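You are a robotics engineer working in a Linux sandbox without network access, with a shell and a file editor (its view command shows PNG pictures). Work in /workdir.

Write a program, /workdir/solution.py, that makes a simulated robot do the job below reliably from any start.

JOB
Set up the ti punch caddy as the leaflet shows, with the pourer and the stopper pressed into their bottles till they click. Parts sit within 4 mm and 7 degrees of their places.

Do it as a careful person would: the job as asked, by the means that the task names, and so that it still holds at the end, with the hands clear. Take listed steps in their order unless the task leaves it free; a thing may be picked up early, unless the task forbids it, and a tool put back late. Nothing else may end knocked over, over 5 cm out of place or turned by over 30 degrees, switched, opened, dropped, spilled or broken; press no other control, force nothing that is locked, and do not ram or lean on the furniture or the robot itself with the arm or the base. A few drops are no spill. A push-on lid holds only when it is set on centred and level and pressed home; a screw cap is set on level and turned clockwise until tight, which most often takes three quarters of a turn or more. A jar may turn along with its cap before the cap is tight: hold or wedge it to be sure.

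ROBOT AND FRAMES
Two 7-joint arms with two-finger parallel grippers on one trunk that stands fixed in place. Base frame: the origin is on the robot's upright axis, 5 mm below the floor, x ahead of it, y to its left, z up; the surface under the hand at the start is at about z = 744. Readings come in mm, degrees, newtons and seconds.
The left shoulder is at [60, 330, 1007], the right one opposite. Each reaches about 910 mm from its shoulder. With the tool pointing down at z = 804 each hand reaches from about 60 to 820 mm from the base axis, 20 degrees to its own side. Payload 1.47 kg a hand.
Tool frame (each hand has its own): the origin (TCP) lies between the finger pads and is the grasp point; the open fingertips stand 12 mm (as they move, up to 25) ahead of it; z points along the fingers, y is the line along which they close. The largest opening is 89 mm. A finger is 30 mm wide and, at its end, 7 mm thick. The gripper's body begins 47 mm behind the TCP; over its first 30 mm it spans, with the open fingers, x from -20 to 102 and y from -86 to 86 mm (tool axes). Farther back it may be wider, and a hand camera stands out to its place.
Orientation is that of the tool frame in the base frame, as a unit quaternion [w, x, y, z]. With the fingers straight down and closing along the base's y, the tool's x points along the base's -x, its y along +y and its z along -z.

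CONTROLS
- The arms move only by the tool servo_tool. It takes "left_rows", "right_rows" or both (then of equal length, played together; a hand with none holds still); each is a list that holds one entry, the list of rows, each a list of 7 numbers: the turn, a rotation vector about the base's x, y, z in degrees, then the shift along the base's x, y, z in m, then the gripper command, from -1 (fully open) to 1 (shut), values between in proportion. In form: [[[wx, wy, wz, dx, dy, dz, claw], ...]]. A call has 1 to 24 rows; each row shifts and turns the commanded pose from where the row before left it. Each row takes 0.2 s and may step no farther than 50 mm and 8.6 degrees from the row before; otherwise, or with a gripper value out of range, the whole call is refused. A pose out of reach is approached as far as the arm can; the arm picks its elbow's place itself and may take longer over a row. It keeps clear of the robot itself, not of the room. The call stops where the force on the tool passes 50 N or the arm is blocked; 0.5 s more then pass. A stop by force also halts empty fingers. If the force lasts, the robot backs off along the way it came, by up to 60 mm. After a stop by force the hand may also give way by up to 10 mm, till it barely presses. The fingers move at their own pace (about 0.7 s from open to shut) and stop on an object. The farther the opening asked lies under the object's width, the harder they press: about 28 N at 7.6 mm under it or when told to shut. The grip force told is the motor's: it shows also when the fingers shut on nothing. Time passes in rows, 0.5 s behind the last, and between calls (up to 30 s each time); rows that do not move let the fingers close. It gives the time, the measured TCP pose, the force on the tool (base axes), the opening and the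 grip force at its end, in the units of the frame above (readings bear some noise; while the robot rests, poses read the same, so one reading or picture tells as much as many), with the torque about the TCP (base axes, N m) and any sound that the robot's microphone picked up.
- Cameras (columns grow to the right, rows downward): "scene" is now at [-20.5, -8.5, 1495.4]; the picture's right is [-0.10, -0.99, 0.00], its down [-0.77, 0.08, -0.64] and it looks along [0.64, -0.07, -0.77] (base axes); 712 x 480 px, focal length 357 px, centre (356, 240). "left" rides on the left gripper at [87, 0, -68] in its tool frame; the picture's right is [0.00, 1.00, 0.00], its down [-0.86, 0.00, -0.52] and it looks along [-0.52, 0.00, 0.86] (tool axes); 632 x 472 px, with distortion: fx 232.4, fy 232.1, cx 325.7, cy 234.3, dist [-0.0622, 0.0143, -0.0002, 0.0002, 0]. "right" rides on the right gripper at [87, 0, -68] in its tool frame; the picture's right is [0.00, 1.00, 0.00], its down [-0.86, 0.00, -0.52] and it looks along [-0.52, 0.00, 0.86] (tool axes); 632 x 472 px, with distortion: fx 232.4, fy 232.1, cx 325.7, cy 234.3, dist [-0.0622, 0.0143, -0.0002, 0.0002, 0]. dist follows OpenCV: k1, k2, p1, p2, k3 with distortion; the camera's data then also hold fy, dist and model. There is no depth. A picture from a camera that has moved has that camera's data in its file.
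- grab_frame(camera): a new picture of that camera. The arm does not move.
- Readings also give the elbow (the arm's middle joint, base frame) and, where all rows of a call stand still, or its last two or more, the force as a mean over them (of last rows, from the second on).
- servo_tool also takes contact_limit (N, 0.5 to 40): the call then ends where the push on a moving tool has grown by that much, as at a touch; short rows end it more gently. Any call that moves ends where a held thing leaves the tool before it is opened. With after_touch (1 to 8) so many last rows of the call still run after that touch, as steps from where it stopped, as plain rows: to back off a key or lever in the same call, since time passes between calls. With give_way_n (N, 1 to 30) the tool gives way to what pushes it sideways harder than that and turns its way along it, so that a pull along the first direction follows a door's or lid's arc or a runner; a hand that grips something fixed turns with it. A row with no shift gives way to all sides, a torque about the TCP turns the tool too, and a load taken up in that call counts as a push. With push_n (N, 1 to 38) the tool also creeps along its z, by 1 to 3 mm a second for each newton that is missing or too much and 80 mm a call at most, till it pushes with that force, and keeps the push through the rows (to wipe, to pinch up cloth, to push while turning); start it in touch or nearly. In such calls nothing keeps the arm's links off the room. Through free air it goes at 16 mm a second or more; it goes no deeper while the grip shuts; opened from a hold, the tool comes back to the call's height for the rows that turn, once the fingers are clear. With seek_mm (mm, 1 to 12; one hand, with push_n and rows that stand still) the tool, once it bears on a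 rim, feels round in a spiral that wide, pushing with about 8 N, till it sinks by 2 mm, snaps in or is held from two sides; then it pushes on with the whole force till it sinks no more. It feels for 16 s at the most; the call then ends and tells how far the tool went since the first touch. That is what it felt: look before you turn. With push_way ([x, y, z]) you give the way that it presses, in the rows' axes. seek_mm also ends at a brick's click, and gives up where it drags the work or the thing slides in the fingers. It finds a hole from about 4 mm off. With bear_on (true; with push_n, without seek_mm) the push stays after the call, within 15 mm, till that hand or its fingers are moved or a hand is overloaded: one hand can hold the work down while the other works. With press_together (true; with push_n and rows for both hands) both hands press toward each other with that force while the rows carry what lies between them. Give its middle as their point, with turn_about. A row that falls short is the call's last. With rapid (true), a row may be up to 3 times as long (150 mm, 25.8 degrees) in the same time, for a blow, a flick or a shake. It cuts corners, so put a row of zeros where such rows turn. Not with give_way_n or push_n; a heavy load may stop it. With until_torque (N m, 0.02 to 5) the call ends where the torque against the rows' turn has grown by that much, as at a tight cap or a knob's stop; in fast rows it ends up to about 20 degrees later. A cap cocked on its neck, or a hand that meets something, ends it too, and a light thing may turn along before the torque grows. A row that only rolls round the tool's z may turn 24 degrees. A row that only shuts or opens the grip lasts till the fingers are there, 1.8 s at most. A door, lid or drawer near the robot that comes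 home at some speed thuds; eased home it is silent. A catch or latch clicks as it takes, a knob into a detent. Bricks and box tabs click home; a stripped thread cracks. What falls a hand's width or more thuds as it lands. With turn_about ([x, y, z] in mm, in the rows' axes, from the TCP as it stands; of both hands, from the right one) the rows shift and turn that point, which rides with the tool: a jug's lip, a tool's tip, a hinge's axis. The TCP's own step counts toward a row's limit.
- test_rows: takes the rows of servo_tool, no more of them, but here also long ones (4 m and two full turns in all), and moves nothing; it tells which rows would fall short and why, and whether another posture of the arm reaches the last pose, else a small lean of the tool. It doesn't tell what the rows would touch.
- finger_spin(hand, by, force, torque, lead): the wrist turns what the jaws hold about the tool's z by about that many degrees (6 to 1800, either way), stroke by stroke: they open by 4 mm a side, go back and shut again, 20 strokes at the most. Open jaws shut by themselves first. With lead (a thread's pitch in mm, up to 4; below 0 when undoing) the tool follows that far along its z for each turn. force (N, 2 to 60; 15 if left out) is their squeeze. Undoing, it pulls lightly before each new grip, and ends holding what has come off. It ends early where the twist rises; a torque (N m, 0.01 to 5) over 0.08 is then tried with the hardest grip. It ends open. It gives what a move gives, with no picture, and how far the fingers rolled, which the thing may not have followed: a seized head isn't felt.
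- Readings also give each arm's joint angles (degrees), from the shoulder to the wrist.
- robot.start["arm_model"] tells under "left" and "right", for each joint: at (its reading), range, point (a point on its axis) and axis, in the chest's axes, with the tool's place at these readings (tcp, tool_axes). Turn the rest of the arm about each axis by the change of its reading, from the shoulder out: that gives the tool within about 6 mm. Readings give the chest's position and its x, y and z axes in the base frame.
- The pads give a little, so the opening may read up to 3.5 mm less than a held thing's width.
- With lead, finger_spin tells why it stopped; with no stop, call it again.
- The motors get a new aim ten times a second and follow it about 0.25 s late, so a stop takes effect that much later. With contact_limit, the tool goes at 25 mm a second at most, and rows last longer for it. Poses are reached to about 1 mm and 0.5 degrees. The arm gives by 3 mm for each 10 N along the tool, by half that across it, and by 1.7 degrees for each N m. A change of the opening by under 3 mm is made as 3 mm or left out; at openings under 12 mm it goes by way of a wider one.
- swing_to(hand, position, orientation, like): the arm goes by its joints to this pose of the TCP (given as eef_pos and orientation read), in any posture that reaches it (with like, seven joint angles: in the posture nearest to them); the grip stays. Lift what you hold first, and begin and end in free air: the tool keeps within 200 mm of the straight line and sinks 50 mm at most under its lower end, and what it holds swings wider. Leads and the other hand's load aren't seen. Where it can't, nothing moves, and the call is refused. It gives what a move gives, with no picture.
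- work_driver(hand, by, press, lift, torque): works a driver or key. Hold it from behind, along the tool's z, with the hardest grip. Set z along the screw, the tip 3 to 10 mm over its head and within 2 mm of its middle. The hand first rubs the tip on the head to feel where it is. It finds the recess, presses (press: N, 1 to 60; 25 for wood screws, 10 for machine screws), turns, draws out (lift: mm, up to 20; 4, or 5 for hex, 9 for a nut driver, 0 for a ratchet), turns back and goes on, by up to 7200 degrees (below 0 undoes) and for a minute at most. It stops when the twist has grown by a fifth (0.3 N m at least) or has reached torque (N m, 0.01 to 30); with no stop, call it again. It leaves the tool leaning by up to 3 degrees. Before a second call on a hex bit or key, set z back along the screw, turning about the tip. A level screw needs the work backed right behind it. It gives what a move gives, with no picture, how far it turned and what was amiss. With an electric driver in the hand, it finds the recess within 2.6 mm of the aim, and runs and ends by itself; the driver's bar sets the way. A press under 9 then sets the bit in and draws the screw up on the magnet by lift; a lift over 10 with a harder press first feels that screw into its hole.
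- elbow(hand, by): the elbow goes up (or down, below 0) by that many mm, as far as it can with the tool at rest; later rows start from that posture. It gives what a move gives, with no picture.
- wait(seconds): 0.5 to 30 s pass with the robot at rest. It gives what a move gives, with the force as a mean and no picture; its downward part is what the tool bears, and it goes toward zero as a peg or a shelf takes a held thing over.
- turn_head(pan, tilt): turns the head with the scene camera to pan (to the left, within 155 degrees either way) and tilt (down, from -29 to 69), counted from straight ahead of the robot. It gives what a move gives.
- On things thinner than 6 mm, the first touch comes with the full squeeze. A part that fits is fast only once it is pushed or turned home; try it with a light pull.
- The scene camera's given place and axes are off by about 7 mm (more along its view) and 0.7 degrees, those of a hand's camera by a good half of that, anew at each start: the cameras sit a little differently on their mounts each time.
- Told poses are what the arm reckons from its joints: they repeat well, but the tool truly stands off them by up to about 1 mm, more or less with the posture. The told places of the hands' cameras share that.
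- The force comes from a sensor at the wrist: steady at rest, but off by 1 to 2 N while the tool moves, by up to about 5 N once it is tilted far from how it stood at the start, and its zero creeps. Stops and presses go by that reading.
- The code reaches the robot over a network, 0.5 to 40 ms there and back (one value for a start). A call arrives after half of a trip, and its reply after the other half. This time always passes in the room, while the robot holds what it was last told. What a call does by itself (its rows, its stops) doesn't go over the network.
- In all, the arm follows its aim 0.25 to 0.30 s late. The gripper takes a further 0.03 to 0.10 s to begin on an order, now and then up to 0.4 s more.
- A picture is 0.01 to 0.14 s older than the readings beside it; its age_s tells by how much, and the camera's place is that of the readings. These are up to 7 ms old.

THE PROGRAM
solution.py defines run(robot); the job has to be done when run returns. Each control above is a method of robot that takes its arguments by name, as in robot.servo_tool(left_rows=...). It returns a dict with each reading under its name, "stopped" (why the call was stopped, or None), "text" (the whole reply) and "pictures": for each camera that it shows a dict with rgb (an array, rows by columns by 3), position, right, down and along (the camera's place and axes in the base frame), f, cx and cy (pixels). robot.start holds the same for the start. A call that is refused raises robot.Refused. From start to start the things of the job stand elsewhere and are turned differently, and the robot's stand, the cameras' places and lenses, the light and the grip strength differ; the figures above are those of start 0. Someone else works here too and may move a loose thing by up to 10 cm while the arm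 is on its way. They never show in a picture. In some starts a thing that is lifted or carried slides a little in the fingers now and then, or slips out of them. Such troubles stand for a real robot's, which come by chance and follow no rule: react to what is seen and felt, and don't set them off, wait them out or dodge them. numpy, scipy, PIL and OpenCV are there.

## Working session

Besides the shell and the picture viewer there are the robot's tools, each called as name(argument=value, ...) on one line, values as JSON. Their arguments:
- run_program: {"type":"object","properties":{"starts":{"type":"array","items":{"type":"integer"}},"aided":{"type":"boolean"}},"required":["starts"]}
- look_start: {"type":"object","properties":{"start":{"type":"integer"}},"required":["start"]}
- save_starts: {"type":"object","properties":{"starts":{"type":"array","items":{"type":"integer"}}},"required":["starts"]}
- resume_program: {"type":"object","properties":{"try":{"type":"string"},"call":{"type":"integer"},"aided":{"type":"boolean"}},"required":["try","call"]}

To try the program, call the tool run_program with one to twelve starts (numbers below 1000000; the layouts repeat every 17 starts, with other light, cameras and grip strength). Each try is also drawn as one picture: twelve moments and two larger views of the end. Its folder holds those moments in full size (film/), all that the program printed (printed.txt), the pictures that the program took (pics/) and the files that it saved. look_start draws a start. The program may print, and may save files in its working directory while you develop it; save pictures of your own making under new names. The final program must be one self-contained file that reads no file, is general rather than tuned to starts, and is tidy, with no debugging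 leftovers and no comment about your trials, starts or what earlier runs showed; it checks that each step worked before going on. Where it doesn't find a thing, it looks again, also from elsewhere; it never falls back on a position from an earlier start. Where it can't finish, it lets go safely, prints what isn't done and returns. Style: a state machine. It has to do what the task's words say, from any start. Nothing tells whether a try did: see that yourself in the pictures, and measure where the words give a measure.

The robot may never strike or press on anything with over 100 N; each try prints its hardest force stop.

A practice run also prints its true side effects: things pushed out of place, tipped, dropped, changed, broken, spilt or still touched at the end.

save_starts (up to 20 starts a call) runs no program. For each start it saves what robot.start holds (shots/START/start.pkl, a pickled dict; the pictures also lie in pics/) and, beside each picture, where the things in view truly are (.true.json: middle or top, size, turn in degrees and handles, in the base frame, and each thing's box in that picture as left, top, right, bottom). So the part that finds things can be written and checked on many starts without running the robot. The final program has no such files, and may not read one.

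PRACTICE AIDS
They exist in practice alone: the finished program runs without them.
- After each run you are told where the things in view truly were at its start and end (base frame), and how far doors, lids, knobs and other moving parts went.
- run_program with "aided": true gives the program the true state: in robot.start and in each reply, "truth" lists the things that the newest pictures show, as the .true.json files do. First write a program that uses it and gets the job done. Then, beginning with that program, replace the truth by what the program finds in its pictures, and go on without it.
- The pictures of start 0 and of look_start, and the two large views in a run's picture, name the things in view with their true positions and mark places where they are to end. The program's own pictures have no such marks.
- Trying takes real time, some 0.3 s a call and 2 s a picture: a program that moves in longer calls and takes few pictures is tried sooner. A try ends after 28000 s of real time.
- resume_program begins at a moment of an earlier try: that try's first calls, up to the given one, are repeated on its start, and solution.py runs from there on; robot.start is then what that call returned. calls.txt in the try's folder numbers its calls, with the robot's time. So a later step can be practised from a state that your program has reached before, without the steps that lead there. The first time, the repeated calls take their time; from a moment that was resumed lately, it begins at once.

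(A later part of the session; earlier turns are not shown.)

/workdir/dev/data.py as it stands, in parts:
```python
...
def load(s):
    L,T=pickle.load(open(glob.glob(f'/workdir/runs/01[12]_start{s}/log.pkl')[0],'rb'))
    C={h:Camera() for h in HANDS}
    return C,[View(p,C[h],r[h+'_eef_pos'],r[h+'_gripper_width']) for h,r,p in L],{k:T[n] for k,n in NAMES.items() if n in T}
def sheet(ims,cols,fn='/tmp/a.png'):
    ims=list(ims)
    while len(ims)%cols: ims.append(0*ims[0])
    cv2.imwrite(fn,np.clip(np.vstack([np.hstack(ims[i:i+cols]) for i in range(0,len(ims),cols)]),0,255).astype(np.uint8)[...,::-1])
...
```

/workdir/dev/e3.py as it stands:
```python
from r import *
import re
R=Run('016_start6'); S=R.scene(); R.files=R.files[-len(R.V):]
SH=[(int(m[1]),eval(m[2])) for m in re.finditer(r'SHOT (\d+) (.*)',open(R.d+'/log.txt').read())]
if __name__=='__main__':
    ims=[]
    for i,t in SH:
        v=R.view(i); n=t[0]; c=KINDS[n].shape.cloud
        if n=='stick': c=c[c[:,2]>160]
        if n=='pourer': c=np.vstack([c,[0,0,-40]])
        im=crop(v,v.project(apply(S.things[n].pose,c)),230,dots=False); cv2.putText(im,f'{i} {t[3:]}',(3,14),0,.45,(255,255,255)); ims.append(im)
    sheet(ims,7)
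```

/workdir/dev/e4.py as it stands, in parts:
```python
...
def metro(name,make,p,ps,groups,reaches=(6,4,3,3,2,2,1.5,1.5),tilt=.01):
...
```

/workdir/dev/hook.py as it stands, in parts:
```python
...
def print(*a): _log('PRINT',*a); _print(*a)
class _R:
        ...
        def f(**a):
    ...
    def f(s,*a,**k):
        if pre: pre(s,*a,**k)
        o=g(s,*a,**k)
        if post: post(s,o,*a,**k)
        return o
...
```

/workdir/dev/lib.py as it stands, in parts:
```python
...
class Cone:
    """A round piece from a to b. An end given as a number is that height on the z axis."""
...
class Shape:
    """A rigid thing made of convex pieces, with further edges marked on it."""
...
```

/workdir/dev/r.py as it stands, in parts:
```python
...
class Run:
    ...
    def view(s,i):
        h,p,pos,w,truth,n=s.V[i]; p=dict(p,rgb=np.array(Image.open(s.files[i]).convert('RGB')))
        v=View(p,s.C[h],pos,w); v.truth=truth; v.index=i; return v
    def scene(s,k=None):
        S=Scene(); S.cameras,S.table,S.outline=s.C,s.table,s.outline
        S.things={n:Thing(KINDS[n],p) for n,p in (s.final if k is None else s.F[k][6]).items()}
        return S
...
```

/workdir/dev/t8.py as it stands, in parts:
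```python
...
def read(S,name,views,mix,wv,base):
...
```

```bash
cd /workdir; ./L 4 'LOWER pourer' 400 | cut -c1-190 | awk '/LOWER pourer/{n++} {print}' | head -90
```

```text
[69 100s] LOWER pourer
[71 100s] fit 36 pourer [15] d [-0.9 -0.7 -0. -0. 0. 0. ] met 0.85 ev 0.54 E [-1.1 -0.2 -0.9] yaw 2 tilt 90/92
[71 100s] fit 37 pourer [15] d [-0.8 -0.7 -0.6 -1.4 -0.5 0.4] met 0.92 ev 0.49 E [-1.2 -0.3 -2. ] yaw 0 tilt 91/92
[72 103s] servo l [ -0.7 -0.8 -45.3] p [421.6 -288.1 763.8] f [0.1 -0.4 -0.2] w 7.6 
[73 104s] servo l [ 0. 0. -4.5] c3 p [420.9 -288.5 762.3] f [-0.1 0.0 0.0] w 7.6 TOUCH
[73 104s] RELEASE pourer
[74 105s] servo l [0. 0. 0.] p [420.8 -288.5 762.3] f [0.0 -0.3 -0.3] w 22.3 
[75 106s] servo l [-3.9 7.2 12.6] p [417.0 -280.6 774.9] f [0.0 -0.5 0.1] w 22.3 
[76 107s] servo l [-10.2 19.9 33.6] p [406.9 -261.0 808.8] f [-0.2 -0.5 0.0] w 22.3 
[78 108s] fit 38 pourer [16] d [-0.5 -0.2 -0.1 0. 0. -0.7] met 0.60 ev 0.74 E [-1.1 -0.2 -1.9] yaw -1 tilt 90/90
[78 108s] PLAN pourer
[78 108s] plan pourer left cost 4.9 w 25.6 -61/15 > 71/-75 [ 441. -325.4 744. ] [718.2 252.1 915.1]
[78 108s] REACH pourer
[79 110s] servo l [0. 0. 0.] p [406.8 -261.2 808.7] f [-0.2 -0.7 0.1] w 41.0 
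[80 111s] swing l 0.0 p [429.5 -305.4 814.9] f [0.0 -0.2 -0.3] w 41.0 
[82 112s] fit 39 pourer [17] d [ 0.8 0.5 -0. -0. -0. -0.8] met 0.65 ev 0.82 E [-0.1 0.5 -1.9] yaw -2 tilt 90/90
[82 112s] GRASP pourer
[83 113s] servo l [ 3.8 -3.9 -19.3] p [433.2 -309.1 795.6] f [-0.1 -0.1 0.0] w 41.0 
[84 116s] servo l [ 4.3 -8. -33.8] c4 p [437.5 -317.2 761.8] f [0.5 0.0 0.1] w 41.0 
[85 117s] servo l [0. 0. 0.] p [438.3 -316.4 761.9] f [0.3 -0.3 -0.2] w 25.6 
[85 117s] CARRY pourer
[86 119s] servo l [ 0.7 0.9 49.1] p [438.6 -316.6 809.7] f [0.1 -0.2 -0.5] w 25.6 
[88 120s] fit 40 pourer [18] d [0.8 0.7 0.1 0. 0. 0.2] met 0.72 ev 0.83 E [ 0. -0.1 -2. ] yaw -0 tilt 90/90
[88 120s] fit 41 pourer [18] d [0.8 0.8 0. 0.3 0. 0.8] met 0.90 ev 0.85 E [-0.2 -0.1 -2. ] yaw 1 tilt 90/90
[89 122s] swing l 1.0 p [643.7 97.0 955.7] f [0.5 -0.2 -0.6] w 25.6 
[90 124s] swing l 0.0 p [712.1 233.5 956.0] f [0.4 -0.2 -0.5] w 25.6 
[90 124s] LOWER pourer
[92 125s] fit 42 pourer [19] d [ 0.1 -0. -0.1 0. 0.1 0. ] met 0.76 ev 0.87 E [ 1. 0.2 -1.1] yaw -1 tilt 0/0
[92 125s] fit 43 pourer [19] d [0. 0.2 0.1 0.4 0.4 1. ] met 0.85 ev 0.87 E [ 1. 0.3 -0.9] yaw -0 tilt 1/0
[92 125s] fit 44 rum [19] d [-0.2 -0.6 0.5 -0. 0. 0. ] met 0.80 ev 0.22 E [-0.1 -0.1 -0.4] yaw 1 tilt 0/0
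[93 127s] servo l [-0.1 0.9 -6.6] p [712.3 235.9 949.1] f [0.5 -0.4 -0.4] w 25.6 
[94 129s] servo l [ 0. 0. -22.5] c3 p [712.4 235.9 936.1] f [1.0 -0.1 -0.3] w 25.6 TOUCH
[95 130s] servo l [-0.4 -1.5 -9.2] c4 p [712.5 235.9 936.0] f [0.4 -0.2 0.2] w 25.6 TOUCH
[96 131s] servo l [-0.5 -1.5 13.4] p [711.8 234.8 950.0] f [0.5 -0.4 -0.7] w 25.6 
[97 132s] servo l [ 2.2 0. -0. ] p [714.0 234.3 948.4] f [0.4 -0.1 -0.5] w 25.6 
[98 134s] servo l [ 0. 0. -22.5] c3 p [713.5 234.9 935.9] f [-0.1 0.1 0.4] w 25.6 TOUCH
[99 135s] servo l [ 0.7 -0.5 -9. ] c4 p [714.4 234.6 936.1] f [0.1 0.0 0.2] w 25.6 TOUCH
[100 136s] servo l [-0.2 -0.2 13.3] p [713.9 234.2 948.9] f [0.8 -0.1 -1.0] w 25.6 
[101 137s] servo l [-1.1 1.9 0. ] p [712.6 235.8 948.8] f [0.5 -0.3 -0.5] w 25.6 
[102 139s] servo l [ -0. -0. -22.5] c3 p [712.9 235.6 936.1] f [1.0 -0.1 0.5] w 25.6 TOUCH
[103 140s] servo l [ 0.2 0.7 -9.2] c4 p [713.0 235.6 935.8] f [1.0 -0.2 0.4] w 25.6 TOUCH
[104 141s] servo l [ 0.1 0.7 13.6] p [712.7 236.2 949.9] f [0.6 -0.3 -0.7] w 25.6 
[105 142s] servo l [-2.2 -0. 0. ] p [710.4 237.0 949.1] f [0.6 -0.1 -0.6] w 25.6 
[106 144s] servo l [ 0. 0. -22.5] c3 p [711.3 236.5 936.6] f [0.9 -0.7 0.4] w 25.6 TOUCH
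[107 146s] servo l [-0.4 -0.2 -9.7] c4 p [711.0 236.5 936.5] f [1.2 -0.2 0.8] w 25.6 TOUCH
[108 147s] servo l [-0.1 -0.2 12.9] p [710.3 236.3 948.5] f [0.8 -0.5 -0.5] w 25.6 
[109 148s] servo l [-1.1 -1.9 -0. ] p [709.1 234.0 948.6] f [0.4 -0.1 -0.5] w 25.6 
[110 149s] servo l [ 0. 0. -22.5] c3 p [709.3 234.0 942.4] f [0.5 -0.4 0.1] w 25.6 TOUCH
[111 150s] servo l [ 0.5 0.4 -15.5] c4 p [709.4 234.0 942.4] f [0.2 -0.2 0.1] w 25.6 TOUCH
[112 151s] servo l [0.4 0.4 7. ] p [709.7 235.4 949.0] f [0.5 -0.1 -0.6] w 25.6 
[113 152s] servo l [ 1.1 -1.9 0. ] p [710.7 233.5 949.4] f [0.4 -0.2 -0.7] w 25.6 
[114 154s] servo l [ -0. 0. -22.5] c3 p [711.7 232.8 936.7] f [0.7 0.5 0.4] w 25.6 TOUCH
[115 156s] servo l [-0.8 -0.3 -9.8] c4 p [711.4 232.9 936.5] f [0.6 0.3 0.3] w 25.6 TOUCH
[116 157s] servo l [-0.5 -0.4 12.9] p [710.3 232.1 949.4] f [0.5 -0.5 -0.6] w 25.6 
[117 157s] servo l [ 2.2 -0. -0. ] p [712.6 232.6 949.7] f [0.4 -0.2 -0.6] w 25.6 
[118 160s] servo l [ -0. -0. -22.5] c3 p [713.0 233.8 936.3] f [0.3 0.4 0.7] w 25.6 TOUCH
[119 161s] servo l [ 0.1 -1.3 -9.4] c4 p [712.8 233.1 936.0] f [0.3 0.1 0.7] w 25.6 TOUCH
[120 162s] servo l [ 0.3 -0.6 13.4] p [712.3 232.0 949.6] f [0.3 0.0 -0.8] w 25.6 
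[121 163s] servo l [3.1 1.9 0. ] p [715.8 233.8 949.3] f [0.2 -0.1 -0.7] w 25.6 
[122 164s] servo l [ -0. -0. -22.5] c3 p [715.6 234.2 941.6] f [0.4 0.4 -0.4] w 25.6 TOUCH
[123 165s] servo l [ 0.6 0.2 -14.7] c4 p [716.0 234.4 941.9] f [-0.2 -0.1 0.5] w 25.6 TOUCH
[124 166s] servo l [0.2 0. 7.5] p [715.9 234.0 949.0] f [0.8 -0.3 -0.7] w 25.6 
[125 167s] servo l [-0.6 2.1 0. ] p [715.6 236.6 949.2] f [0.4 -0.2 -0.4] w 25.6 
[126 169s] servo l [ 0. -0. -22.5] c3 p [715.0 236.5 936.1] f [0.1 -0.1 0.5] w 25.6 TOUCH
[127 170s] servo l [ 0.7 0. -9.2] c4 p [715.1 236.1 935.9] f [0.1 -0.1 0.5] w 25.6 TOUCH
[128 172s] servo l [ 0.6 0.4 13.5] p [716.6 236.5 949.3] f [0.7 0.1 -0.7] w 25.6 
[129 172s] servo l [-1.5 1.5 0. ] p [714.5 237.6 949.6] f [0.7 -0.2 -0.9] w 25.6 
[130 174s] servo l [ 0. 0. -22.5] c3 p [714.2 237.1 935.9] f [0.3 -0.1 0.2] w 25.6 TOUCH
[131 176s] servo l [-0.1 1. -9. ] c4 p [714.2 237.6 935.7] f [0.2 -0.5 0.0] w 25.6 TOUCH
[132 177s] servo l [-0.1 0.5 13.7] p [714.8 238.8 949.1] f [0.7 -0.3 -0.6] w 25.6 
[133 177s] servo l [-2.1 0.6 0. ] p [712.8 238.7 949.4] f [0.6 -0.3 -0.5] w 25.6 
[134 180s] servo l [ 0. 0. -22.5] c3 p [712.3 239.0 936.7] f [1.1 -1.0 0.7] w 25.6 TOUCH
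[135 181s] servo l [-0.3 -0.4 -9.8] c4 p [712.3 238.6 936.2] f [1.0 -1.0 1.2] w 25.6 TOUCH
[136 182s] servo l [-0.3 0. 13.2] p [712.1 238.7 948.8] f [0.7 -0.3 -0.9] w 25.6 
[137 183s] servo l [-2.1 -0.6 0. ] p [710.1 238.2 949.8] f [0.8 -0.1 -0.7] w 25.6 
[138 185s] servo l [ -0. -0. -22.5] c3 p [710.4 238.0 941.4] f [0.9 -0.4 -0.3] w 25.6 TOUCH
[139 186s] servo l [ -0.5 0.1 -14.5] c4 p [710.8 238.1 936.2] f [1.2 -0.7 0.4] w 25.6 TOUCH
[140 187s] servo l [-0.9 -0. 13.2] p [708.9 238.8 949.2] f [0.7 -0.4 -0.4] w 25.6 
[141 188s] servo l [-1.5 -1.5 0. ] p [707.6 236.8 949.0] f [0.7 0.1 -0.6] w 25.6 
[142 190s] servo l [ 0. -0. -22.5] c3 p [707.5 236.6 942.3] f [0.6 -0.1 -0.2] w 25.6 TOUCH
[143 191s] servo l [ 0.9 -0.1 -15.4] c4 p [707.6 236.5 942.3] f [0.7 -0.1 -0.3] w 25.6 TOUCH
[144 192s] servo l [0.8 0. 7.1] p [708.4 237.0 949.4] f [0.3 -0.3 -0.5] w 25.6 
[145 192s] servo l [-0.6 -2.1 -0. ] p [707.5 234.8 949.2] f [0.5 -0.2 -0.7] w 25.6 
[146 194s] servo l [ 0. 0. -22.5] c3 p [707.5 234.9 942.4] f [0.9 -0.1 0.5] w 25.6 TOUCH
[147 195s] servo l [ 0.3 -0.5 -15.5] c4 p [707.5 234.8 942.4] f [0.6 -0.2 0.4] w 25.6 TOUCH
[148 196s] servo l [ 0.3 -0.4 7. ] p [708.2 234.1 949.4] f [0.6 -0.2 -0.6] w 25.6 
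[149 197s] servo l [ 0.6 -2.1 0. ] p [708.6 231.7 949.4] f [0.5 -0.1 -0.6] w 25.6 
[150 199s] servo l [ -0. -0. -22.5] c3 p [708.8 231.5 942.4] f [0.4 -0.3 0.0] w 25.6 TOUCH
[151 200s] servo l [ -0.4 0.8 -15.5] c4 p [708.4 232.0 942.4] f [0.6 -0.4 0.5] w 25.6 TOUCH
[152 201s] servo l [-0. 0.3 7. ] p [709.1 232.6 949.0] f [0.6 -0.2 -0.8] w 25.6 
```

```bash
cd /workdir; ./L 5 'LOWER lime' 22 | cut -c1-190; ./L 9 'INSPECT stick' 50 | cut -c1-170
```

```text
[245 337s] LOWER lime
[247 338s] fit 80 lime [40] d [ 0.2 -0.1 -0.1 0. -0. 0. ] met 0.84 ev 0.95 E [-1. -0.9 -4.4] yaw 72 tilt 0/4
[247 338s] fit 81 lime [40] d [ 0.5 0.3 0.6 0. -0.2 0. ] met 0.72 ev 0.96 E [-0.7 -0.5 -3.8] yaw 72 tilt 0/4
[247 338s] fit 82 caddy [40] d [-0.3 -0.9 0.2 -0. 0. 0.1] met 0.82 ev 0.54 E [-0.5 0.6 -0.1] yaw 0 tilt 0/0
[248 340s] servo r [ 0.1 -0.4 -9.5] p [740.7 29.7 822.0] f [-0.1 -0.1 -0.4] w 45.4 
[249 341s] servo r [ 0. 0. -8.5] c3 p [741.5 30.0 814.4] f [-0.8 -0.3 1.0] w 45.4 
[249 341s] RELEASE lime
[250 342s] servo r [0. 0. 0.] p [741.0 29.6 813.7] f [-0.3 -0.2 -0.3] w 67.3 
[251 343s] servo r [-3.9 -4.4 14.2] p [736.8 24.9 826.6] f [-0.3 -0.3 0.2] w 67.3 
[252 344s] servo r [-11.3 -12.9 35.4] p [725.6 11.7 862.6] f [-0.4 0.0 -0.3] w 67.3 
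[252 344s] INSPECT lime
[254 346s] fit 83 lime [41] d [ 0.1 -0.7 0.3 -0. -0. -0. ] met 0.78 ev 1.00 E [ 0.1 -0.1 -0.9] yaw 72 tilt 0/6
[254 346s] CHOOSE lime
[254 346s] PLAN glass
[254 346s] plan glass left cost 0.1 w 56 -0/15 > -32/15 [745.4 319.5 745.5] [734.4 -41.9 759.9]
[254 346s] REACH glass
[255 348s] swing r 1.0 p [542.4 -223.7 1011.6] f [0.2 0.2 -0.1] w 67.3 
[256 350s] swing r 1.0 p [419.7 -379.6 1110.5] f [0.4 0.4 0.2] w 67.3 
[257 352s] servo l [0. 0. 0.] p [419.9 379.7 1110.3] f [0.1 -0.2 -0.1] w 72.0 
[258 354s] swing l 2.0 p [652.4 334.4 930.8] f [0.0 0.1 0.0] w 72.0 
[259 356s] swing l 1.0 p [729.5 320.4 872.6] f [0.1 -0.3 -0.1] w 72.0 
[261 357s] fit 84 glass [42] d [ 1.3 -0.8 -0.2 -0. -0. 0. ] met 0.88 ev 0.83 E [ 0.7 -0.3 -0.8] yaw 66 tilt 0/0
[343 428s] INSPECT stick
[346 432s] swing r 1.0 p [657.9 -206.6 911.7] f [-0.1 -0.6 1.1] w 22.8 
[347 433s] swing r 1.0 p [652.7 -213.2 922.2] f [-0.4 -0.1 1.0] w 22.8 
[349 434s] fit 91 stick [49 50] d [-0.2 -1.4 -0.5 0.1 0.2 2.3] met 0.29 ev 0.44 E [-0.4 2.5 0.1] yaw 1 tilt 0/3
[349 434s] fit 92 stick [49 50] d [-0. -1.4 0.7 -0. -0.1 -1. ] met 0.35 ev 0.42 E [-0.9 2.6 1.4] yaw -12 tilt 0/3
[349 434s] fit 93 stick [49 50] d [-1.4 -1.5 -1.1 -0.5 0.6 3.8] met 0.32 ev 0.41 E [-0.9 3.3 -0.5] yaw 13 tilt 1/3
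[349 434s] fit 94 stick [49 50] d [-0.5 -1.7 1.5 -0.7 0.2 -1.7] met 0.28 ev 0.42 E [-0.7 3.4 2.2] yaw -25 tilt 1/3
[349 434s] fit 95 stick [49 50] d [-0.5 -1.5 0.5 -0.2 0.4 0.9] met 0.33 ev 0.44 E [-0.5 2.7 1.1] yaw 22 tilt 0/3
[349 434s] fit 96 stick [49 50] d [-0.3 -1.4 0. 0. -0.1 -0.5] met 0.31 ev 0.44 E [-1. 2.5 0.7] yaw 34 tilt 0/3
[350 436s] swing r 2.0 p [683.4 -176.4 922.7] f [-1.0 0.3 0.7] w 22.8 
[351 437s] swing r 1.0 p [714.5 -140.7 922.5] f [-0.5 0.2 0.9] w 22.8 
[353 438s] fit 97 stick [49 50 51] d [-0.8 -1.2 -0.7 0.1 0.4 1.9] met 0.39 ev 0.37 E [-0.7 2.5 0. ] yaw 1 tilt 0/3
[353 438s] fit 98 stick [49 50 51] d [-0. -1.2 0.4 -0.1 -0. -1. ] met 0.41 ev 0.36 E [-0.7 2.9 1.1] yaw -12 tilt 0/3
[353 438s] fit 99 stick [49 50 51] d [-0.5 -1.9 -0.8 -0.7 0.1 -3.3] met 0.38 ev 0.34 E [-0.9 3.3 -0.1] yaw 6 tilt 1/3
[353 438s] fit 100 stick [49 50 51] d [ 0.1 -1.6 1.3 -0.7 -0. -1.6] met 0.37 ev 0.36 E [-0.6 3.6 2. ] yaw -25 tilt 1/3
[353 438s] fit 101 stick [49 50 51] d [-0.3 -1.5 0.6 -0.2 0.2 0.9] met 0.37 ev 0.36 E [-0.5 2.8 1.3] yaw 22 tilt 0/3
[353 438s] fit 102 stick [49 50 51] d [-0.3 -1.3 -0.4 -0.1 0. 2.1] met 0.41 ev 0.36 E [-0.8 2.9 0.3] yaw 37 tilt 0/3
[354 440s] swing r 0.0 p [714.3 -139.9 1000.4] f [-0.2 0.1 1.1] w 22.8 
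[355 442s] swing r 1.0 p [685.6 -214.4 1000.3] f [-0.2 0.2 0.7] w 22.8 
[356 443s] swing r 0.0 p [672.2 -251.6 1000.2] f [-0.3 0.1 1.0] w 22.8 
[357 444s] swing r 0.0 p [672.0 -251.1 960.5] f [-0.5 0.7 0.7] w 22.8 
[359 445s] fit 103 stick [50 51 52] d [-1.4 -1. 0.1 0.1 0.6 1.1] met 0.42 ev 0.33 E [-1. 2.8 0.8] yaw 0 tilt 1/3
[359 445s] fit 104 stick [50 51 52] d [-0.4 -0.9 0.5 0.2 -0.1 2.8] met 0.45 ev 0.33 E [-1. 2.7 1.2] yaw -8 tilt 0/3
[359 445s] fit 105 stick [50 51 52] d [-1.4 -2. -1.1 -0.9 0.5 -2.1] met 0.37 ev 0.32 E [-1.1 3.5 -0.4] yaw 7 tilt 1/3
[359 445s] fit 106 stick [50 51 52] d [-0.2 -1.7 1.2 -0.6 0. 1.6] met 0.39 ev 0.33 E [-0.8 3.3 1.8] yaw -21 tilt 1/3
[359 445s] fit 107 stick [50 51 52] d [-0.6 -1.6 0.4 -0.2 0.3 1.1] met 0.39 ev 0.33 E [-0.7 2.7 1.1] yaw 22 tilt 0/3
[359 445s] fit 108 stick [50 51 52] d [-0.4 -1.3 -0.1 -0.2 0. 2.2] met 0.41 ev 0.33 E [-1. 3. 0.6] yaw 37 tilt 0/3
[360 447s] swing r 1.0 p [671.0 -206.9 999.6] f [-0.7 0.7 0.7] w 22.8 
[361 449s] swing r 1.0 p [718.5 -154.5 961.3] f [-0.3 0.2 0.8] w 22.8 
[363 450s] fit 109 stick [51 52 53] d [-1.2 -1.3 -0.2 0. 0.6 1.2] met 0.40 ev 0.32 E [-0.7 2.7 0.5] yaw 0 tilt 1/3
[363 450s] fit 110 stick [51 52 53] d [-0.2 -1. 0.3 0.2 -0. 2.3] met 0.42 ev 0.32 E [-0.8 2.7 1. ] yaw -9 tilt 0/3
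[363 450s] fit 111 stick [51 52 53] d [-0.6 -2.7 -1.3 -0.6 0.3 -0.4] met 0.37 ev 0.33 E [-0.5 2.3 -0.6] yaw 9 tilt 1/3
[363 450s] fit 112 stick [51 52 53] d [-0.5 -1.8 0.8 -0.6 0.3 3. ] met 0.37 ev 0.32 E [-0.6 3.2 1.5] yaw -20 tilt 1/3
[363 450s] fit 113 stick [51 52 53] d [-0.7 -1.7 0.6 -0.2 0.3 0.7] met 0.37 ev 0.34 E [-0.7 2.5 1.3] yaw 22 tilt 0/3
[363 450s] fit 114 stick [51 52 53] d [-0.3 -1.3 -0.3 -0.2 0. 2.3] met 0.38 ev 0.33 E [-0.9 3. 0.4] yaw 37 tilt 0/3
[363 450s] PRINT inspect: the stick does not show in its seat
[363 450s] RECOVER stick
[363 450s] PRINT Not done: stick.
[363 450s] PRINT time 450 calls 363 pics 54 cpu 27
```

```bash
cd /workdir; for s in 5 6 9; do ./L $s 'PLAN lime' 40 | sed '/CHOOSE/q' | grep -v swing | cut -c1-150; done; grep -i lime runs/019_start5/*.txt | grep -v log.txt | head; ls runs/019_start5; python3 - <<E
import pickle
V=pickle.load(open('/workdir/runs/019_start5/log.pkl','rb'))[0]
for i in (38,39,40,41,-1): print(V[i][4].get('serving lime'))
print(V[41][4].get('punch caddy'))
E
```

```text
[229 315s] PLAN lime
[229 315s] plan lime right cost 0.3 w 51 30/30 > 49/30 [556.8 81.3 745.5] [740.3 28.5 779.7]
[229 315s] REACH lime
[232 321s] servo r [0. 0. 0.] p [420.0 -380.3 1109.6] f [0.5 0.1 -0.2] w 67.3 
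[236 326s] fit 77 lime [38] d [-0.4 -0.2 -0.2 -0. 0. 0. ] met 0.63 ev 1.00 E [-0.5 1.2 -0.7] yaw 72 tilt 0/0
[236 326s] GRASP lime
[237 328s] servo r [ 7.9 4.7 -17.4] p [539.8 72.0 805.9] f [-0.3 -0.2 0.1] w 67.3 
[238 330s] servo r [ 15.2 8.8 -30.3] c4 p [555.2 80.7 775.0] f [-0.4 0.2 -0.1] w 67.3 
[239 332s] servo r [0. 0. 0.] p [555.0 81.1 775.3] f [-0.2 0.0 0.6] w 45.4 
[239 332s] CARRY lime
[240 333s] servo r [-0.3 0.6 13.7] p [553.9 81.3 789.7] f [-0.3 0.5 -0.4] w 45.4 
[242 334s] fit 78 lime [39] d [-0.2 0.5 -0. 0. -0. -0. ] met 0.59 ev 0.94 E [-0.9 0.8 -0.3] yaw 72 tilt 0/1
[242 334s] fit 79 lime [39] d [ 0. -0.2 -3.6 1.8 -3.6 0. ] met 0.86 ev 0.94 E [-1.4 -0.3 -4. ] yaw 72 tilt 4/1
[245 337s] LOWER lime
[247 338s] fit 80 lime [40] d [ 0.2 -0.1 -0.1 0. -0. 0. ] met 0.84 ev 0.95 E [-1. -0.9 -4.4] yaw 72 tilt 0/4
[247 338s] fit 81 lime [40] d [ 0.5 0.3 0.6 0. -0.2 0. ] met 0.72 ev 0.96 E [-0.7 -0.5 -3.8] yaw 72 tilt 0/4
[247 338s] fit 82 caddy [40] d [-0.3 -0.9 0.2 -0. 0. 0.1] met 0.82 ev 0.54 E [-0.5 0.6 -0.1] yaw 0 tilt 0/0
[248 340s] servo r [ 0.1 -0.4 -9.5] p [740.7 29.7 822.0] f [-0.1 -0.1 -0.4] w 45.4 
[249 341s] servo r [ 0. 0. -8.5] c3 p [741.5 30.0 814.4] f [-0.8 -0.3 1.0] w 45.4 
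[249 341s] RELEASE lime
[250 342s] servo r [0. 0. 0.] p [741.0 29.6 813.7] f [-0.3 -0.2 -0.3] w 67.3 
[251 343s] servo r [-3.9 -4.4 14.2] p [736.8 24.9 826.6] f [-0.3 -0.3 0.2] w 67.3 
[252 344s] servo r [-11.3 -12.9 35.4] p [725.6 11.7 862.6] f [-0.4 0.0 -0.3] w 67.3 
[252 344s] INSPECT lime
[254 346s] fit 83 lime [41] d [ 0.1 -0.7 0.3 -0. -0. -0. ] met 0.78 ev 1.00 E [ 0.1 -0.1 -0.9] yaw 72 tilt 0/6
[254 346s] CHOOSE lime
[203 268s] PLAN lime
[203 268s] plan lime right cost 0.3 w 51 0/30 > 51/30 [ 719.7 -317.2 741.6] [637.4 -10.6 776.4]
[203 268s] REACH lime
[206 274s] servo r [0. 0. 0.] p [420.1 -379.9 1109.8] f [-1.2 1.3 -0.4] w 67.2 
[209 277s] fit 72 lime [35] d [-1.8 -0.3 -0.1 -0. 0. 0. ] met 0.55 ev 1.00 E [-1.1 0.5 -1.5] yaw -124 tilt 0/0
[209 277s] GRASP lime
[210 278s] servo r [ 7.8 -0.8 -17.2] p [699.0 -318.1 802.4] f [-1.5 0.7 0.0] w 67.2 
[211 280s] servo r [ 17.5 0. -30.3] c4 p [715.8 -318.4 771.7] f [-1.1 0.7 -0.3] w 67.2 
[212 282s] servo r [0. 0. 0.] p [715.9 -317.7 771.9] f [-1.0 0.7 -0.3] w 46.0 
[212 282s] CARRY lime
[213 283s] servo r [-0.7 -0.2 14.1] p [715.6 -317.8 786.1] f [-1.4 0.9 -0.5] w 46.0 
[215 284s] fit 73 lime [36] d [ 0.6 0.5 -0.4 0. -0.1 -0. ] met 0.67 ev 1.00 E [-0.8 0.8 -1.7] yaw -124 tilt 0/0
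[215 284s] fit 74 lime [36] d [ 0.6 0.2 -0.9 -0.1 -0.7 -0. ] met 0.73 ev 1.00 E [-1. 0.5 -2.2] yaw -124 tilt 1/0
[217 287s] LOWER lime
[219 288s] fit 75 lime [37] d [-0.1 -0.2 0.1 -0. 0. 0. ] met 0.84 ev 0.96 E [-0.1 0.1 -2. ] yaw -124 tilt 0/0
[219 288s] fit 76 lime [37] d [ 0. -0.3 0.1 0.8 -0.9 0. ] met 0.81 ev 0.96 E [-0.2 -0.2 -2. ] yaw -124 tilt 1/0
[219 288s] fit 77 caddy [37] d [ 0.3 0.2 0.2 0. -0. -0. ] met 0.93 ev 0.53 E [ 0.6 0.7 -0.4] yaw 0 tilt 0/0
[220 289s] servo r [-0.6 0.4 -9.2] p [636.1 -13.2 815.8] f [-0.7 0.0 -0.2] w 46.0 
[221 290s] servo r [ 0. 0. -8.5] c3 p [636.2 -12.6 808.8] f [-1.1 0.0 1.3] w 46.0 
[221 290s] RELEASE lime
[222 292s] servo r [0. 0. 0.] p [636.1 -12.5 807.3] f [-0.5 0.6 -0.1] w 67.2 
[223 293s] servo r [-4.9 -5.7 13.4] p [630.7 -18.1 820.7] f [-0.4 0.2 -0.4] w 67.2 
[224 294s] servo r [-13.2 -15.5 35. ] p [617.7 -34.6 856.0] f [-0.9 0.3 -0.1] w 67.2 
[224 294s] INSPECT lime
[226 295s] fit 78 lime [38] d [-0.5 1.3 0.3 0. 0. -0. ] met 0.49 ev 1.00 E [0.2 2.9 0.8] yaw -124 tilt 0/0
[230 299s] fit 79 lime [38 39] d [-0.3 -1.3 -0.3 -0.1 -0.1 0. ] met 1.00 ev 1.00 E [0.4 0.3 0.3] yaw -124 tilt 0/0
[230 299s] CHOOSE lime
[227 288s] PLAN lime
[227 288s] plan lime right cost 0.4 w 51 0/30 > 50/30 [ 739.9 -333.1 743.4] [756.6 -93.3 777.3]
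[227 288s] REACH lime
[228 290s] servo r [0. 0. 0.] p [735.6 -40.1 979.9] f [-0.2 0.4 0.8] w 67.2 
[231 293s] fit 74 lime [38] d [-1.7 0.2 -0.1 -0. 0. 0. ] met 0.58 ev 1.00 E [0.2 1. 0.3] yaw 78 tilt 0/0
[231 293s] GRASP lime
[232 295s] servo r [ 8. -1.1 -17.6] p [719.4 -334.1 803.4] f [-0.1 0.1 1.0] w 67.2 
[233 297s] servo r [ 17.5 -0. -30.3] c4 p [735.8 -334.3 773.3] f [-0.2 0.2 1.1] w 67.2 
[234 299s] servo r [0. 0. 0.] p [735.8 -334.3 773.5] f [-0.3 0.3 1.1] w 44.0 
[234 299s] CARRY lime
[235 300s] servo r [-1.1 -1.3 13.9] p [734.7 -335.2 786.9] f [-0.2 0.0 0.7] w 44.0 
[237 301s] fit 75 lime [39] d [ 0.5 -1.6 -0.2 -0. -0. -0. ] met 0.40 ev 1.00 E [-0.4 -0.5 -0.6] yaw 77 tilt 0/0
[237 301s] fit 76 lime [39] d [ 0.3 -1.1 -2.6 -0.5 -0.9 0.1] met 0.82 ev 1.00 E [-0.8 0.2 -2.9] yaw 77 tilt 1/0
[239 304s] LOWER lime
[241 305s] fit 77 lime [40] d [ 0.5 -0.4 0.1 -0. -0. 0. ] met 0.86 ev 1.00 E [ 1.1 -0. -2.2] yaw 78 tilt 0/1
[241 305s] fit 78 caddy [40] d [-0.3 -0.2 0.2 0. 0. -0.1] met 0.88 ev 0.48 E [-0.4 0.5 0.5] yaw -0 tilt 0/0
[242 307s] servo r [-1.2 0.1 -9.6] p [755.3 -95.1 819.5] f [0.1 0.4 0.7] w 44.0 
[243 309s] servo r [ 0. -0. -8.5] c3 p [754.4 -95.5 811.0] f [0.0 0.0 2.2] w 44.0 
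[243 309s] RELEASE lime
[244 310s] servo r [0. 0. 0.] p [754.9 -95.0 810.2] f [0.0 0.4 0.9] w 67.2 
[245 311s] servo r [-4. -5.2 13.9] p [750.7 -99.9 824.7] f [-0.1 0.5 0.6] w 67.2 
[246 312s] servo r [-11.6 -14.3 36.4] p [738.3 -114.4 859.8] f [-0.5 0.7 1.1] w 67.2 
[246 312s] INSPECT lime
[248 313s] fit 79 lime [41] d [-1.1 1. 0.5 -0. -0. -0. ] met 0.67 ev 1.00 E [0.2 2.6 2. ] yaw 78 tilt 0/0
[248 313s] CHOOSE lime
calls.txt
film
film.png
log.pkl
log.txt
pics
printed.txt
solution.py
{'name': 'serving lime', 'centre': [557.0, 80.0, 758.0], 'size': [52.0, 52.0, 24.0], 'yaw': 144.0, 'tilt': 0, 'foot_top_z': [746.0, 770.0]}
{'name': 'serving lime', 'centre': [556.0, 81.0, 772.0], 'size': [52.0, 52.0, 24.0], 'yaw': 144.0, 'tilt': 1, 'foot_top_z': [760.0, 785.0]}
{'name': 'serving lime', 'centre': [741.0, 29.0, 814.0], 'size': [52.0, 52.0, 24.0], 'yaw': 163.0, 'tilt': 4, 'foot_top_z': [799.0, 828.0]}
{'name': 'serving lime', 'centre': [740.0, 27.0, 793.0], 'size': [52.0, 52.0, 24.0], 'yaw': 163.0, 'tilt': 6, 'foot_top_z': [779.0, 808.0]}
{'name': 'serving lime', 'centre': [740.0, 27.0, 793.0], 'size': [52.0, 52.0, 24.0], 'yaw': 163.0, 'tilt': 6, 'foot_top_z': [779.0, 808.0]}
{'name': 'punch caddy', 'centre': [742.0, 46.0, 765.0], 'size': [336.0, 90.0, 38.0], 'yaw': -95.0, 'tilt': 0, 'foot_top_z': [746.0, 784.0]}
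```

```bash
cd /workdir/dev; python3 r.py 5:v38,v39,v40,v41
```

```text
(no output)
```

View /tmp/a.png

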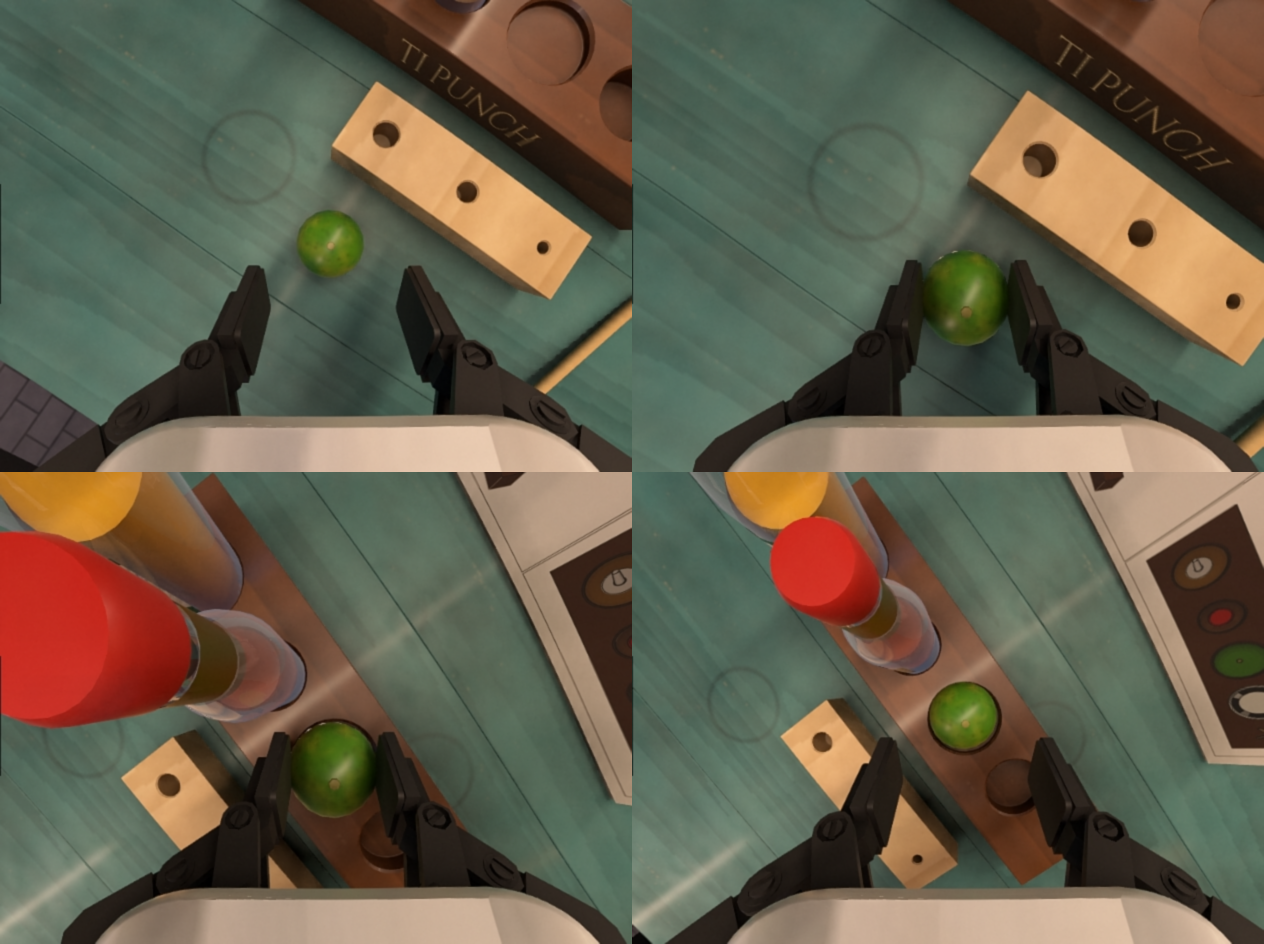

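```bash
cd /workdir; for s in 5 6 9; do ./L $s 'CHOOSE glass' 140 | sed -n '/LOWER stick/,$p' | tac | sed '/LOWER stick/q' | tac | grep -v swing | cut -c1-150 | head -16; done; python3 - <<E
import pickle,numpy as np
for s in (5,6,9):
    V=pickle.load(open(f'/workdir/runs/019_start{s}/log.pkl','rb'))[0]
    t=V[-1][4]['forked swizzle stick'];c=V[-1][4]['punch caddy']; print(t); a=np.radians(c['yaw']); print(np.array(c['centre'])+144.2*np.array([np.cos(a),np.sin(a),0]))
E
cat dev/e4.py | head -45
```

```text
[295 404s] LOWER stick
[297 405s] fit 93 stick [48] d [-0. -0.1 0. 0. -0. -0.1] met 0.78 ev 0.13 E [-0.7 0.5 1. ] yaw 0 tilt 0/0
[297 405s] fit 94 stick [48] d [-3.5 -3.8 0.7 -0.9 0.9 -0.3] met 0.90 ev 0.13 E [-2.7 -1.7 1.7] yaw -0 tilt 1/0
[297 405s] fit 95 caddy [48] d [ 0.7 1.6 0.1 -0. 0. 0.2] met 1.00 ev 0.69 E [0. 1.8 0.2] yaw 0 tilt 0/0
[298 406s] servo r [ 0.9 0.9 -9.6] p [718.9 -112.0 933.9] f [-0.4 0.1 -0.3] w 7.2 
[299 408s] servo r [ 0. 0. -34.5] c3 p [718.6 -112.0 928.0] f [-0.6 0.1 -0.2] w 7.2 TOUCH
[300 410s] servo r [ 0.4 0.3 -29. ] c4 p [718.2 -112.3 899.5] f [-0.8 -0.5 0.7] w 7.2 
[300 410s] RELEASE stick
[301 412s] servo r [0. 0. 0.] p [718.3 -112.4 899.5] f [-0.4 -0.1 0.1] w 23.0 
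[302 413s] servo r [ -9.2 -12.4 4.3] p [709.7 -124.3 903.5] f [-0.4 0.1 -0.2] w 23.0 
[303 414s] servo r [-22.8 -31.5 10.4] p [686.5 -155.6 913.9] f [-0.7 0.4 -0.1] w 23.0 
[303 414s] INSPECT stick
[310 420s] fit 96 stick [49 50] d [-0.7 -1.1 0.1 0. -0.2 0.6] met 0.87 ev 0.14 E [-1.6 0.9 1.3] yaw 0 tilt 0/0
[310 420s] fit 97 stick [49 50] d [-0.7 -0.5 0.9 0.1 -0.2 10. ] met 0.79 ev 0.14 E [-1.4 1.4 2.1] yaw -1 tilt 0/0
[310 420s] fit 98 stick [49 50] d [-0.4 -1.4 0.5 -0.2 0.1 1.3] met 0.65 ev 0.13 E [-0.6 1.1 1.6] yaw 11 tilt 0/0
[310 420s] fit 99 stick [49 50] d [-0.3 -0.7 1.1 0. -0.2 1.9] met 0.58 ev 0.12 E [-1.1 1.3 2.3] yaw -21 tilt 0/0
[275 364s] LOWER stick
[277 365s] fit 91 stick [47] d [-0.4 0.2 0.4 0.1 0.1 -0. ] met 0.86 ev 0.31 E [-0.7 -1. -1.4] yaw 0 tilt 0/0
[277 365s] fit 92 caddy [47] d [ 0.5 -0.3 0.1 0. -0. -0.1] met 0.92 ev 0.66 E [ 0.5 -0.3 -0.5] yaw 0 tilt 0/0
[278 366s] servo r [ 0.1 -0.5 -9.8] p [626.9 -151.6 884.8] f [-0.3 1.3 -0.4] w 7.2 
[279 369s] servo r [ 0. 0. -34.5] c3 p [627.5 -151.7 849.7] f [-0.3 1.3 0.1] w 7.2 
[279 369s] RELEASE stick
[280 370s] servo r [0. 0. 0.] p [627.5 -151.8 849.7] f [-0.4 1.5 0.2] w 22.8 
[281 371s] servo r [ -8.4 -12.5 0. ] p [619.4 -164.4 849.2] f [-0.6 1.0 -0.8] w 22.8 
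[282 373s] servo r [-22.2 -33.3 -0.3] p [596.4 -197.9 849.8] f [-0.2 1.1 0.0] w 22.8 
[282 373s] INSPECT stick
[289 379s] fit 93 stick [48 49] d [ 0.2 -0.3 -0.5 -0.1 0. 0.1] met 0.79 ev 0.30 E [-0.2 -0.7 -0.1] yaw -0 tilt 0/0
[289 379s] fit 94 stick [48 49] d [ 0.2 -0.3 -0.5 -0.1 0. 10. ] met 0.78 ev 0.30 E [-0.2 -0.7 -0. ] yaw -0 tilt 0/0
[289 379s] fit 95 stick [48 49] d [ 0.2 -0.3 -0.5 -0.1 -0. -9.9] met 0.79 ev 0.30 E [-0.2 -0.7 -0. ] yaw -0 tilt 0/0
[289 379s] fit 96 stick [48 49] d [ 0.1 -0.1 -0.7 -0.2 -0.1 4. ] met 0.58 ev 0.32 E [-0.5 -0.4 -0.2] yaw -18 tilt 0/0
[289 379s] fit 97 stick [48 49] d [-0.1 0.1 0.6 -0.1 -0.1 2.3] met 0.53 ev 0.31 E [-0.6 -0.3 1. ] yaw 24 tilt 0/0
[289 379s] CHOOSE stick
[288 371s] LOWER stick
[290 372s] fit 88 stick [48] d [ 0.6 -0.3 0.4 -0.1 -0.2 0. ] met 0.70 ev 0.28 E [-2.6 1.4 -0.9] yaw -0 tilt 0/1
[290 372s] fit 89 stick [48] d [ 1.3 -0.6 0.8 -0.4 -0.8 0.1] met 0.84 ev 0.28 E [-3. 1.5 -0.5] yaw 0 tilt 1/1
[290 372s] fit 90 caddy [48] d [-0.4 -0.4 -0. 0. -0. -0. ] met 0.67 ev 0.30 E [ 0.4 -1. 0.7] yaw -0 tilt 0/0
[291 373s] servo r [ -0.2 -0.5 -10.2] p [725.6 -211.4 912.7] f [-0.7 -0.7 1.8] w 7.2 
[292 375s] servo r [ 0. -0. -34.5] c3 p [725.6 -211.6 906.7] f [-0.2 -0.4 2.0] w 7.2 TOUCH
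[293 376s] servo r [ 0.1 0.2 -29.3] c4 p [725.6 -211.5 906.7] f [-0.1 -0.8 2.2] w 7.2 TOUCH
[294 376s] servo r [0.1 0.1 5.2] p [725.5 -211.6 912.0] f [-0.4 -0.6 1.6] w 7.2 
[295 377s] servo r [2.2 0. 0. ] p [728.4 -211.6 911.9] f [-0.3 -0.5 1.5] w 7.2 
[296 379s] servo r [ 0. -0. -34.5] c3 p [728.5 -211.4 906.8] f [0.0 -0.8 1.8] w 7.2 TOUCH
[297 380s] servo r [ -0.6 0. -29.4] c4 p [728.2 -211.3 906.8] f [0.0 -0.8 2.3] w 7.2 TOUCH
[298 380s] servo r [-0.3 -0.1 5.1] p [728.2 -211.2 911.7] f [-0.1 -0.4 1.6] w 7.2 
[299 381s] servo r [-1.1 1.9 0. ] p [726.8 -209.0 911.9] f [-0.1 -0.5 1.5] w 7.2 
[300 383s] servo r [ -0. 0. -34.5] c3 p [727.1 -209.2 907.1] f [0.0 -0.9 2.1] w 7.2 TOUCH
[301 384s] servo r [ -0.3 -0.3 -29.7] c4 p [727.1 -209.2 907.1] f [-0.2 -0.7 2.4] w 7.2 TOUCH
[302 385s] servo r [-0.3 -0.3 4.8] p [726.2 -210.0 911.0] f [-0.4 -0.6 1.7] w 7.2 
{'name': 'forked swizzle stick', 'centre': [731.0, -98.0, 850.0], 'size': [30.0, 31.0, 194.0], 'yaw': 50.0, 'tilt': 0, 'foot_top_z': [754.0, 947.0]}
[729.4321419  -97.65127546 765.        ]
{'name': 'forked swizzle stick', 'centre': [638.0, -136.0, 847.0], 'size': [30.0, 31.0, 194.0], 'yaw': 54.0, 'tilt': 0, 'foot_top_z': [751.0, 944.0]}
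[ 637.  -136.2  762. ]
{'name': 'forked swizzle stick', 'centre': [742.0, -223.0, 848.0], 'size': [30.0, 31.0, 194.0], 'yaw': -24.0, 'tilt': 3, 'foot_top_z': [750.0, 945.0]}
[ 741.42644068 -218.12515507  762.        ]
from e3 import *
def metro(name,make,p,ps,groups,reaches=(6,4,3,3,2,2,1.5,1.5),tilt=.01):
    # groups: list of (scene,pose,views)
    p=np.array(p,float); p0=p.copy(); k=len(p); items=[(g,v,v.cover(G[0].others(name))) for g,G in enumerate(groups) for v in G[2]]
    sig=np.r_[ps,(3,3,1,tilt,tilt,10)*len(groups),np.array(POSE_ERROR*len(items))*1.5]+1e-4; x=np.zeros(len(sig)); o=k+6*len(groups)
    for reach in reaches:
        Js,ms,ws=[],[],[]; sh=make(*(p0+x[:k])); shs=[make(*(p0+x[:k]+.02*e)) for e in np.eye(k)]; ims=[]
        for j,(g,v,cov) in enumerate(items):
            def T(x): return inv(nudged(v.pose,x[o+6*j:o+6*j+6]))@nudged(groups[g][1],x[k+6*g:k+6*g+6])
            T0=T(x); eye=inv(T0)[:3,3]; e=sh.edges(eye); e=e[v.sees(apply(v.pose@T0,e[:,:3]),cov)]
            uv=v.pixels(apply(T0,e[:,:3])); nr=unit(v.pixels(apply(T0,e[:,:3]+.1*e[:,3:]))-uv)[:,::-1]*(1,-1)
            off,st=v.cross_edge(uv,nr,reach); w=np.clip((st-3)/15,0,1); J=np.zeros((len(e),len(x)))
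            for a,s2 in enumerate(shs):
                e2=s2.edges(eye); d,i=cKDTree(e2).query(e); w=w*(d<.1); J[:,a]=dot(v.pixels(apply(T0,e2[i,:3]))-uv,nr)/.02*(d<.1)
            for a in [*range(k+6*g,k+6*g+6),*range(o+6*j,o+6*j+6)]:
                x2=x.copy(); x2[a]+=1e-3; J[:,a]=dot(v.pixels(apply(T(x2),e[:,:3]))-uv,nr)/1e-3
            Js.append(J);ms.append(-off);ws.append(w); ims.append(crop(v,uv,320))
        J,m,w=np.vstack(Js),np.hstack(ms),np.hstack(ws); s=0*x
        for _ in range(8):
            W=4*w/(1+((m+J@s)/(reach/3))**2)**2; H=J.T@(J*W[:,None])+np.diag(sig**-2); s=-np.linalg.solve(H,J.T@(W*m)+x/sig**2)
        x+=s
    print(name,p0+x[:k],'sd',np.sqrt(np.diag(inv(H)))[:k],'met',np.mean((np.abs(m+J@s)<.9)&(w>.1)).round(2))
    out=[]
    for g,G in enumerate(groups):
        P=nudged(G[1],x[k+6*g:k+6*g+6]); out.append(P); print('  ',P[:3,3]-G[0].table*UP,round(heading(P[:,0]),1),lean(P).round(1),G[2][0].truth.get(NAMES[name]))
    print('  view err rms',x[o:].reshape(-1,6).std(0))
    return ims,out
def vs(n): return [R.view(i) for i,t in SH if t[0]==n]
def G(n): return [(S,S.things[n].pose,vs(n))]
if __name__=='__main__':
    ims=[]
    def pourer(rc,hc,r0,r1,zb,r2,xt,zt,xb): return Shape([Cone(0,hc,rc),Cone(hc,17,rc,3.5),Cone(17,(xb,0,zb),r0,r1),Cone((xb,0,zb),(xt,0,zt),r1,r2)])
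    ims+=metro('pourer',pourer,(12.8,12,3.2,3,42,2,-13.2,59,0),[1]*9,G('pourer'),tilt=2)[0][::3]
    def neck(r,z0,z1,rl,top,rq,zq): return Shape([Cone(z0,z1,r)],[round_edge(r,z1,24),round_edge(rl,top,24),round_edge(rq,zq,48)])
    R2=Run('015_start6')
    ims+=metro('syrup',neck,(11.4,103,121,11,125,17,68.5),[1,2,2,1,.01,1,2],G('syrup'))[0][:6]
    ims+=metro('rum',neck,(12.3,142,166,12,170,22,96),[1,2,2,1,.01,1,2],[(R2.scene(16),R2.F[16][6]['rum'],[R2.view(i) for i in (11,12,13,14,15,18)])])[0][1:]
    ims+=metro('stopper',lambda r,l,R,h:Shape([Cone(-l,0,r),Cone(0,h,R)]),(6,15,11.8,14),[1]*4,G('stopper'),tilt=1)[0][:1]
    ims+=metro('glass',lambda r,r2,z:Shape([],[round_edge(r,70,48),round_edge(r2,z,48)]),(28,27.6,66),[1]*3,G('glass'))[0][:2]
    ims+=metro('stick',lambda r,z,a,b,R,Z:Shape([Cone(100,185,r)]+[Cone(z,q,a,b) for q in ring(R,Z,5)]),(3.5,185,2.2,1.7,15,191.5),[1]*6,G('stick'),tilt=3)[0]
    sheet(ims,5)
```

```bash
cd /workdir/dev; sed -n '2,27p' e4.py > /tmp/metro_fn.py; cat > e7.py <<'E'
from r import *
np.set_printoptions(precision=2,suppress=True)
exec(open('/workdir/dev/metro_fn.py').read())
ims=[]
def lime(k,h): return Shape([Cone(h*a,h*b,k*c,k*d) for a,b,c,d in((0,6,26,25.2),(6,12,25.2,22.5),(12,17,22.5,18.4),(17,21,18.4,12.6),(21,24,12.6,4))])
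for s,a,b in((5,38,range(41,51)),(6,35,range(38,50)),(9,38,range(41,54))):
    R=Run(f'019_start{s}'); k=[i for i,f in enumerate(R.F) if f[0]=='lime']
    S0=R.scene(k[1]); S=R.scene()
    ims+=metro('lime',lime,(1,1),[.1,.1],[(S0,S0.things['lime'].pose,[R.view(i) for i in [*range(8),a]]),(S,S.things['lime'].pose,[R.view(i) for i in b])])[0][8:13]
sheet(ims,5)
E
cp /tmp/metro_fn.py metro_fn.py; tail -3 metro_fn.py; grep -n "def crop" -A8 data.py; python3 e7.py 2>&1 | tail -20
```

```text
        P=nudged(G[1],x[k+6*g:k+6*g+6]); out.append(P); print('  ',P[:3,3]-G[0].table*UP,round(heading(P[:,0]),1),lean(P).round(1),G[2][0].truth.get(NAMES[name]))
    print('  view err rms',x[o:].reshape(-1,6).std(0))
    return ims,out
14:def crop(v,uv,size=200,sc=None,dots=True):
15-    c=(uv.min(0)+uv.max(0))/2; sc=sc or min(5,size/(np.ptp(uv,axis=0).max()+16))
16-    im=cv2.warpAffine(v.image,np.array([[sc,0,size/2-c[0]*sc],[0,sc,size/2-c[1]*sc]]),(size,size),flags=cv2.INTER_CUBIC)
17-    if dots:
18-        for u in np.clip((uv-c)*sc+size/2,0,size-1).round().astype(int): im[u[1],u[0]]=(0,255,255)
19-    return im
Traceback (most recent call last):
  File "/workdir/dev/e7.py", line 9, in <module>
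    ims+=metro('lime',lime,(1,1),[.1,.1],[(S0,S0.things['lime'].pose,[R.view(i) for i in [*range(8),a]]),(S,S.things['lime'].pose,[R.view(i) for i in b])])[0][8:13]
         ~~~~~^^^^^^^^^^^^^^^^^^^^^^^^^^^^^^^^^^^^^^^^^^^^^^^^^^^^^^^^^^^^^^^^^^^^^^^^^^^^^^^^^^^^^^^^^^^^^^^^^^^^^^^^^^^^^^^^^^^^^^^^^^^^^^^^^^^^^^^^^^^^^
  File "<string>", line 16, in metro
  File "/workdir/dev/data.py", line 15, in crop
    c=(uv.min(0)+uv.max(0))/2; sc=sc or min(5,size/(np.ptp(uv,axis=0).max()+16))
       ~~~~~~^^^
ValueError: zero-size array to reduction operation minimum which has no identity
```

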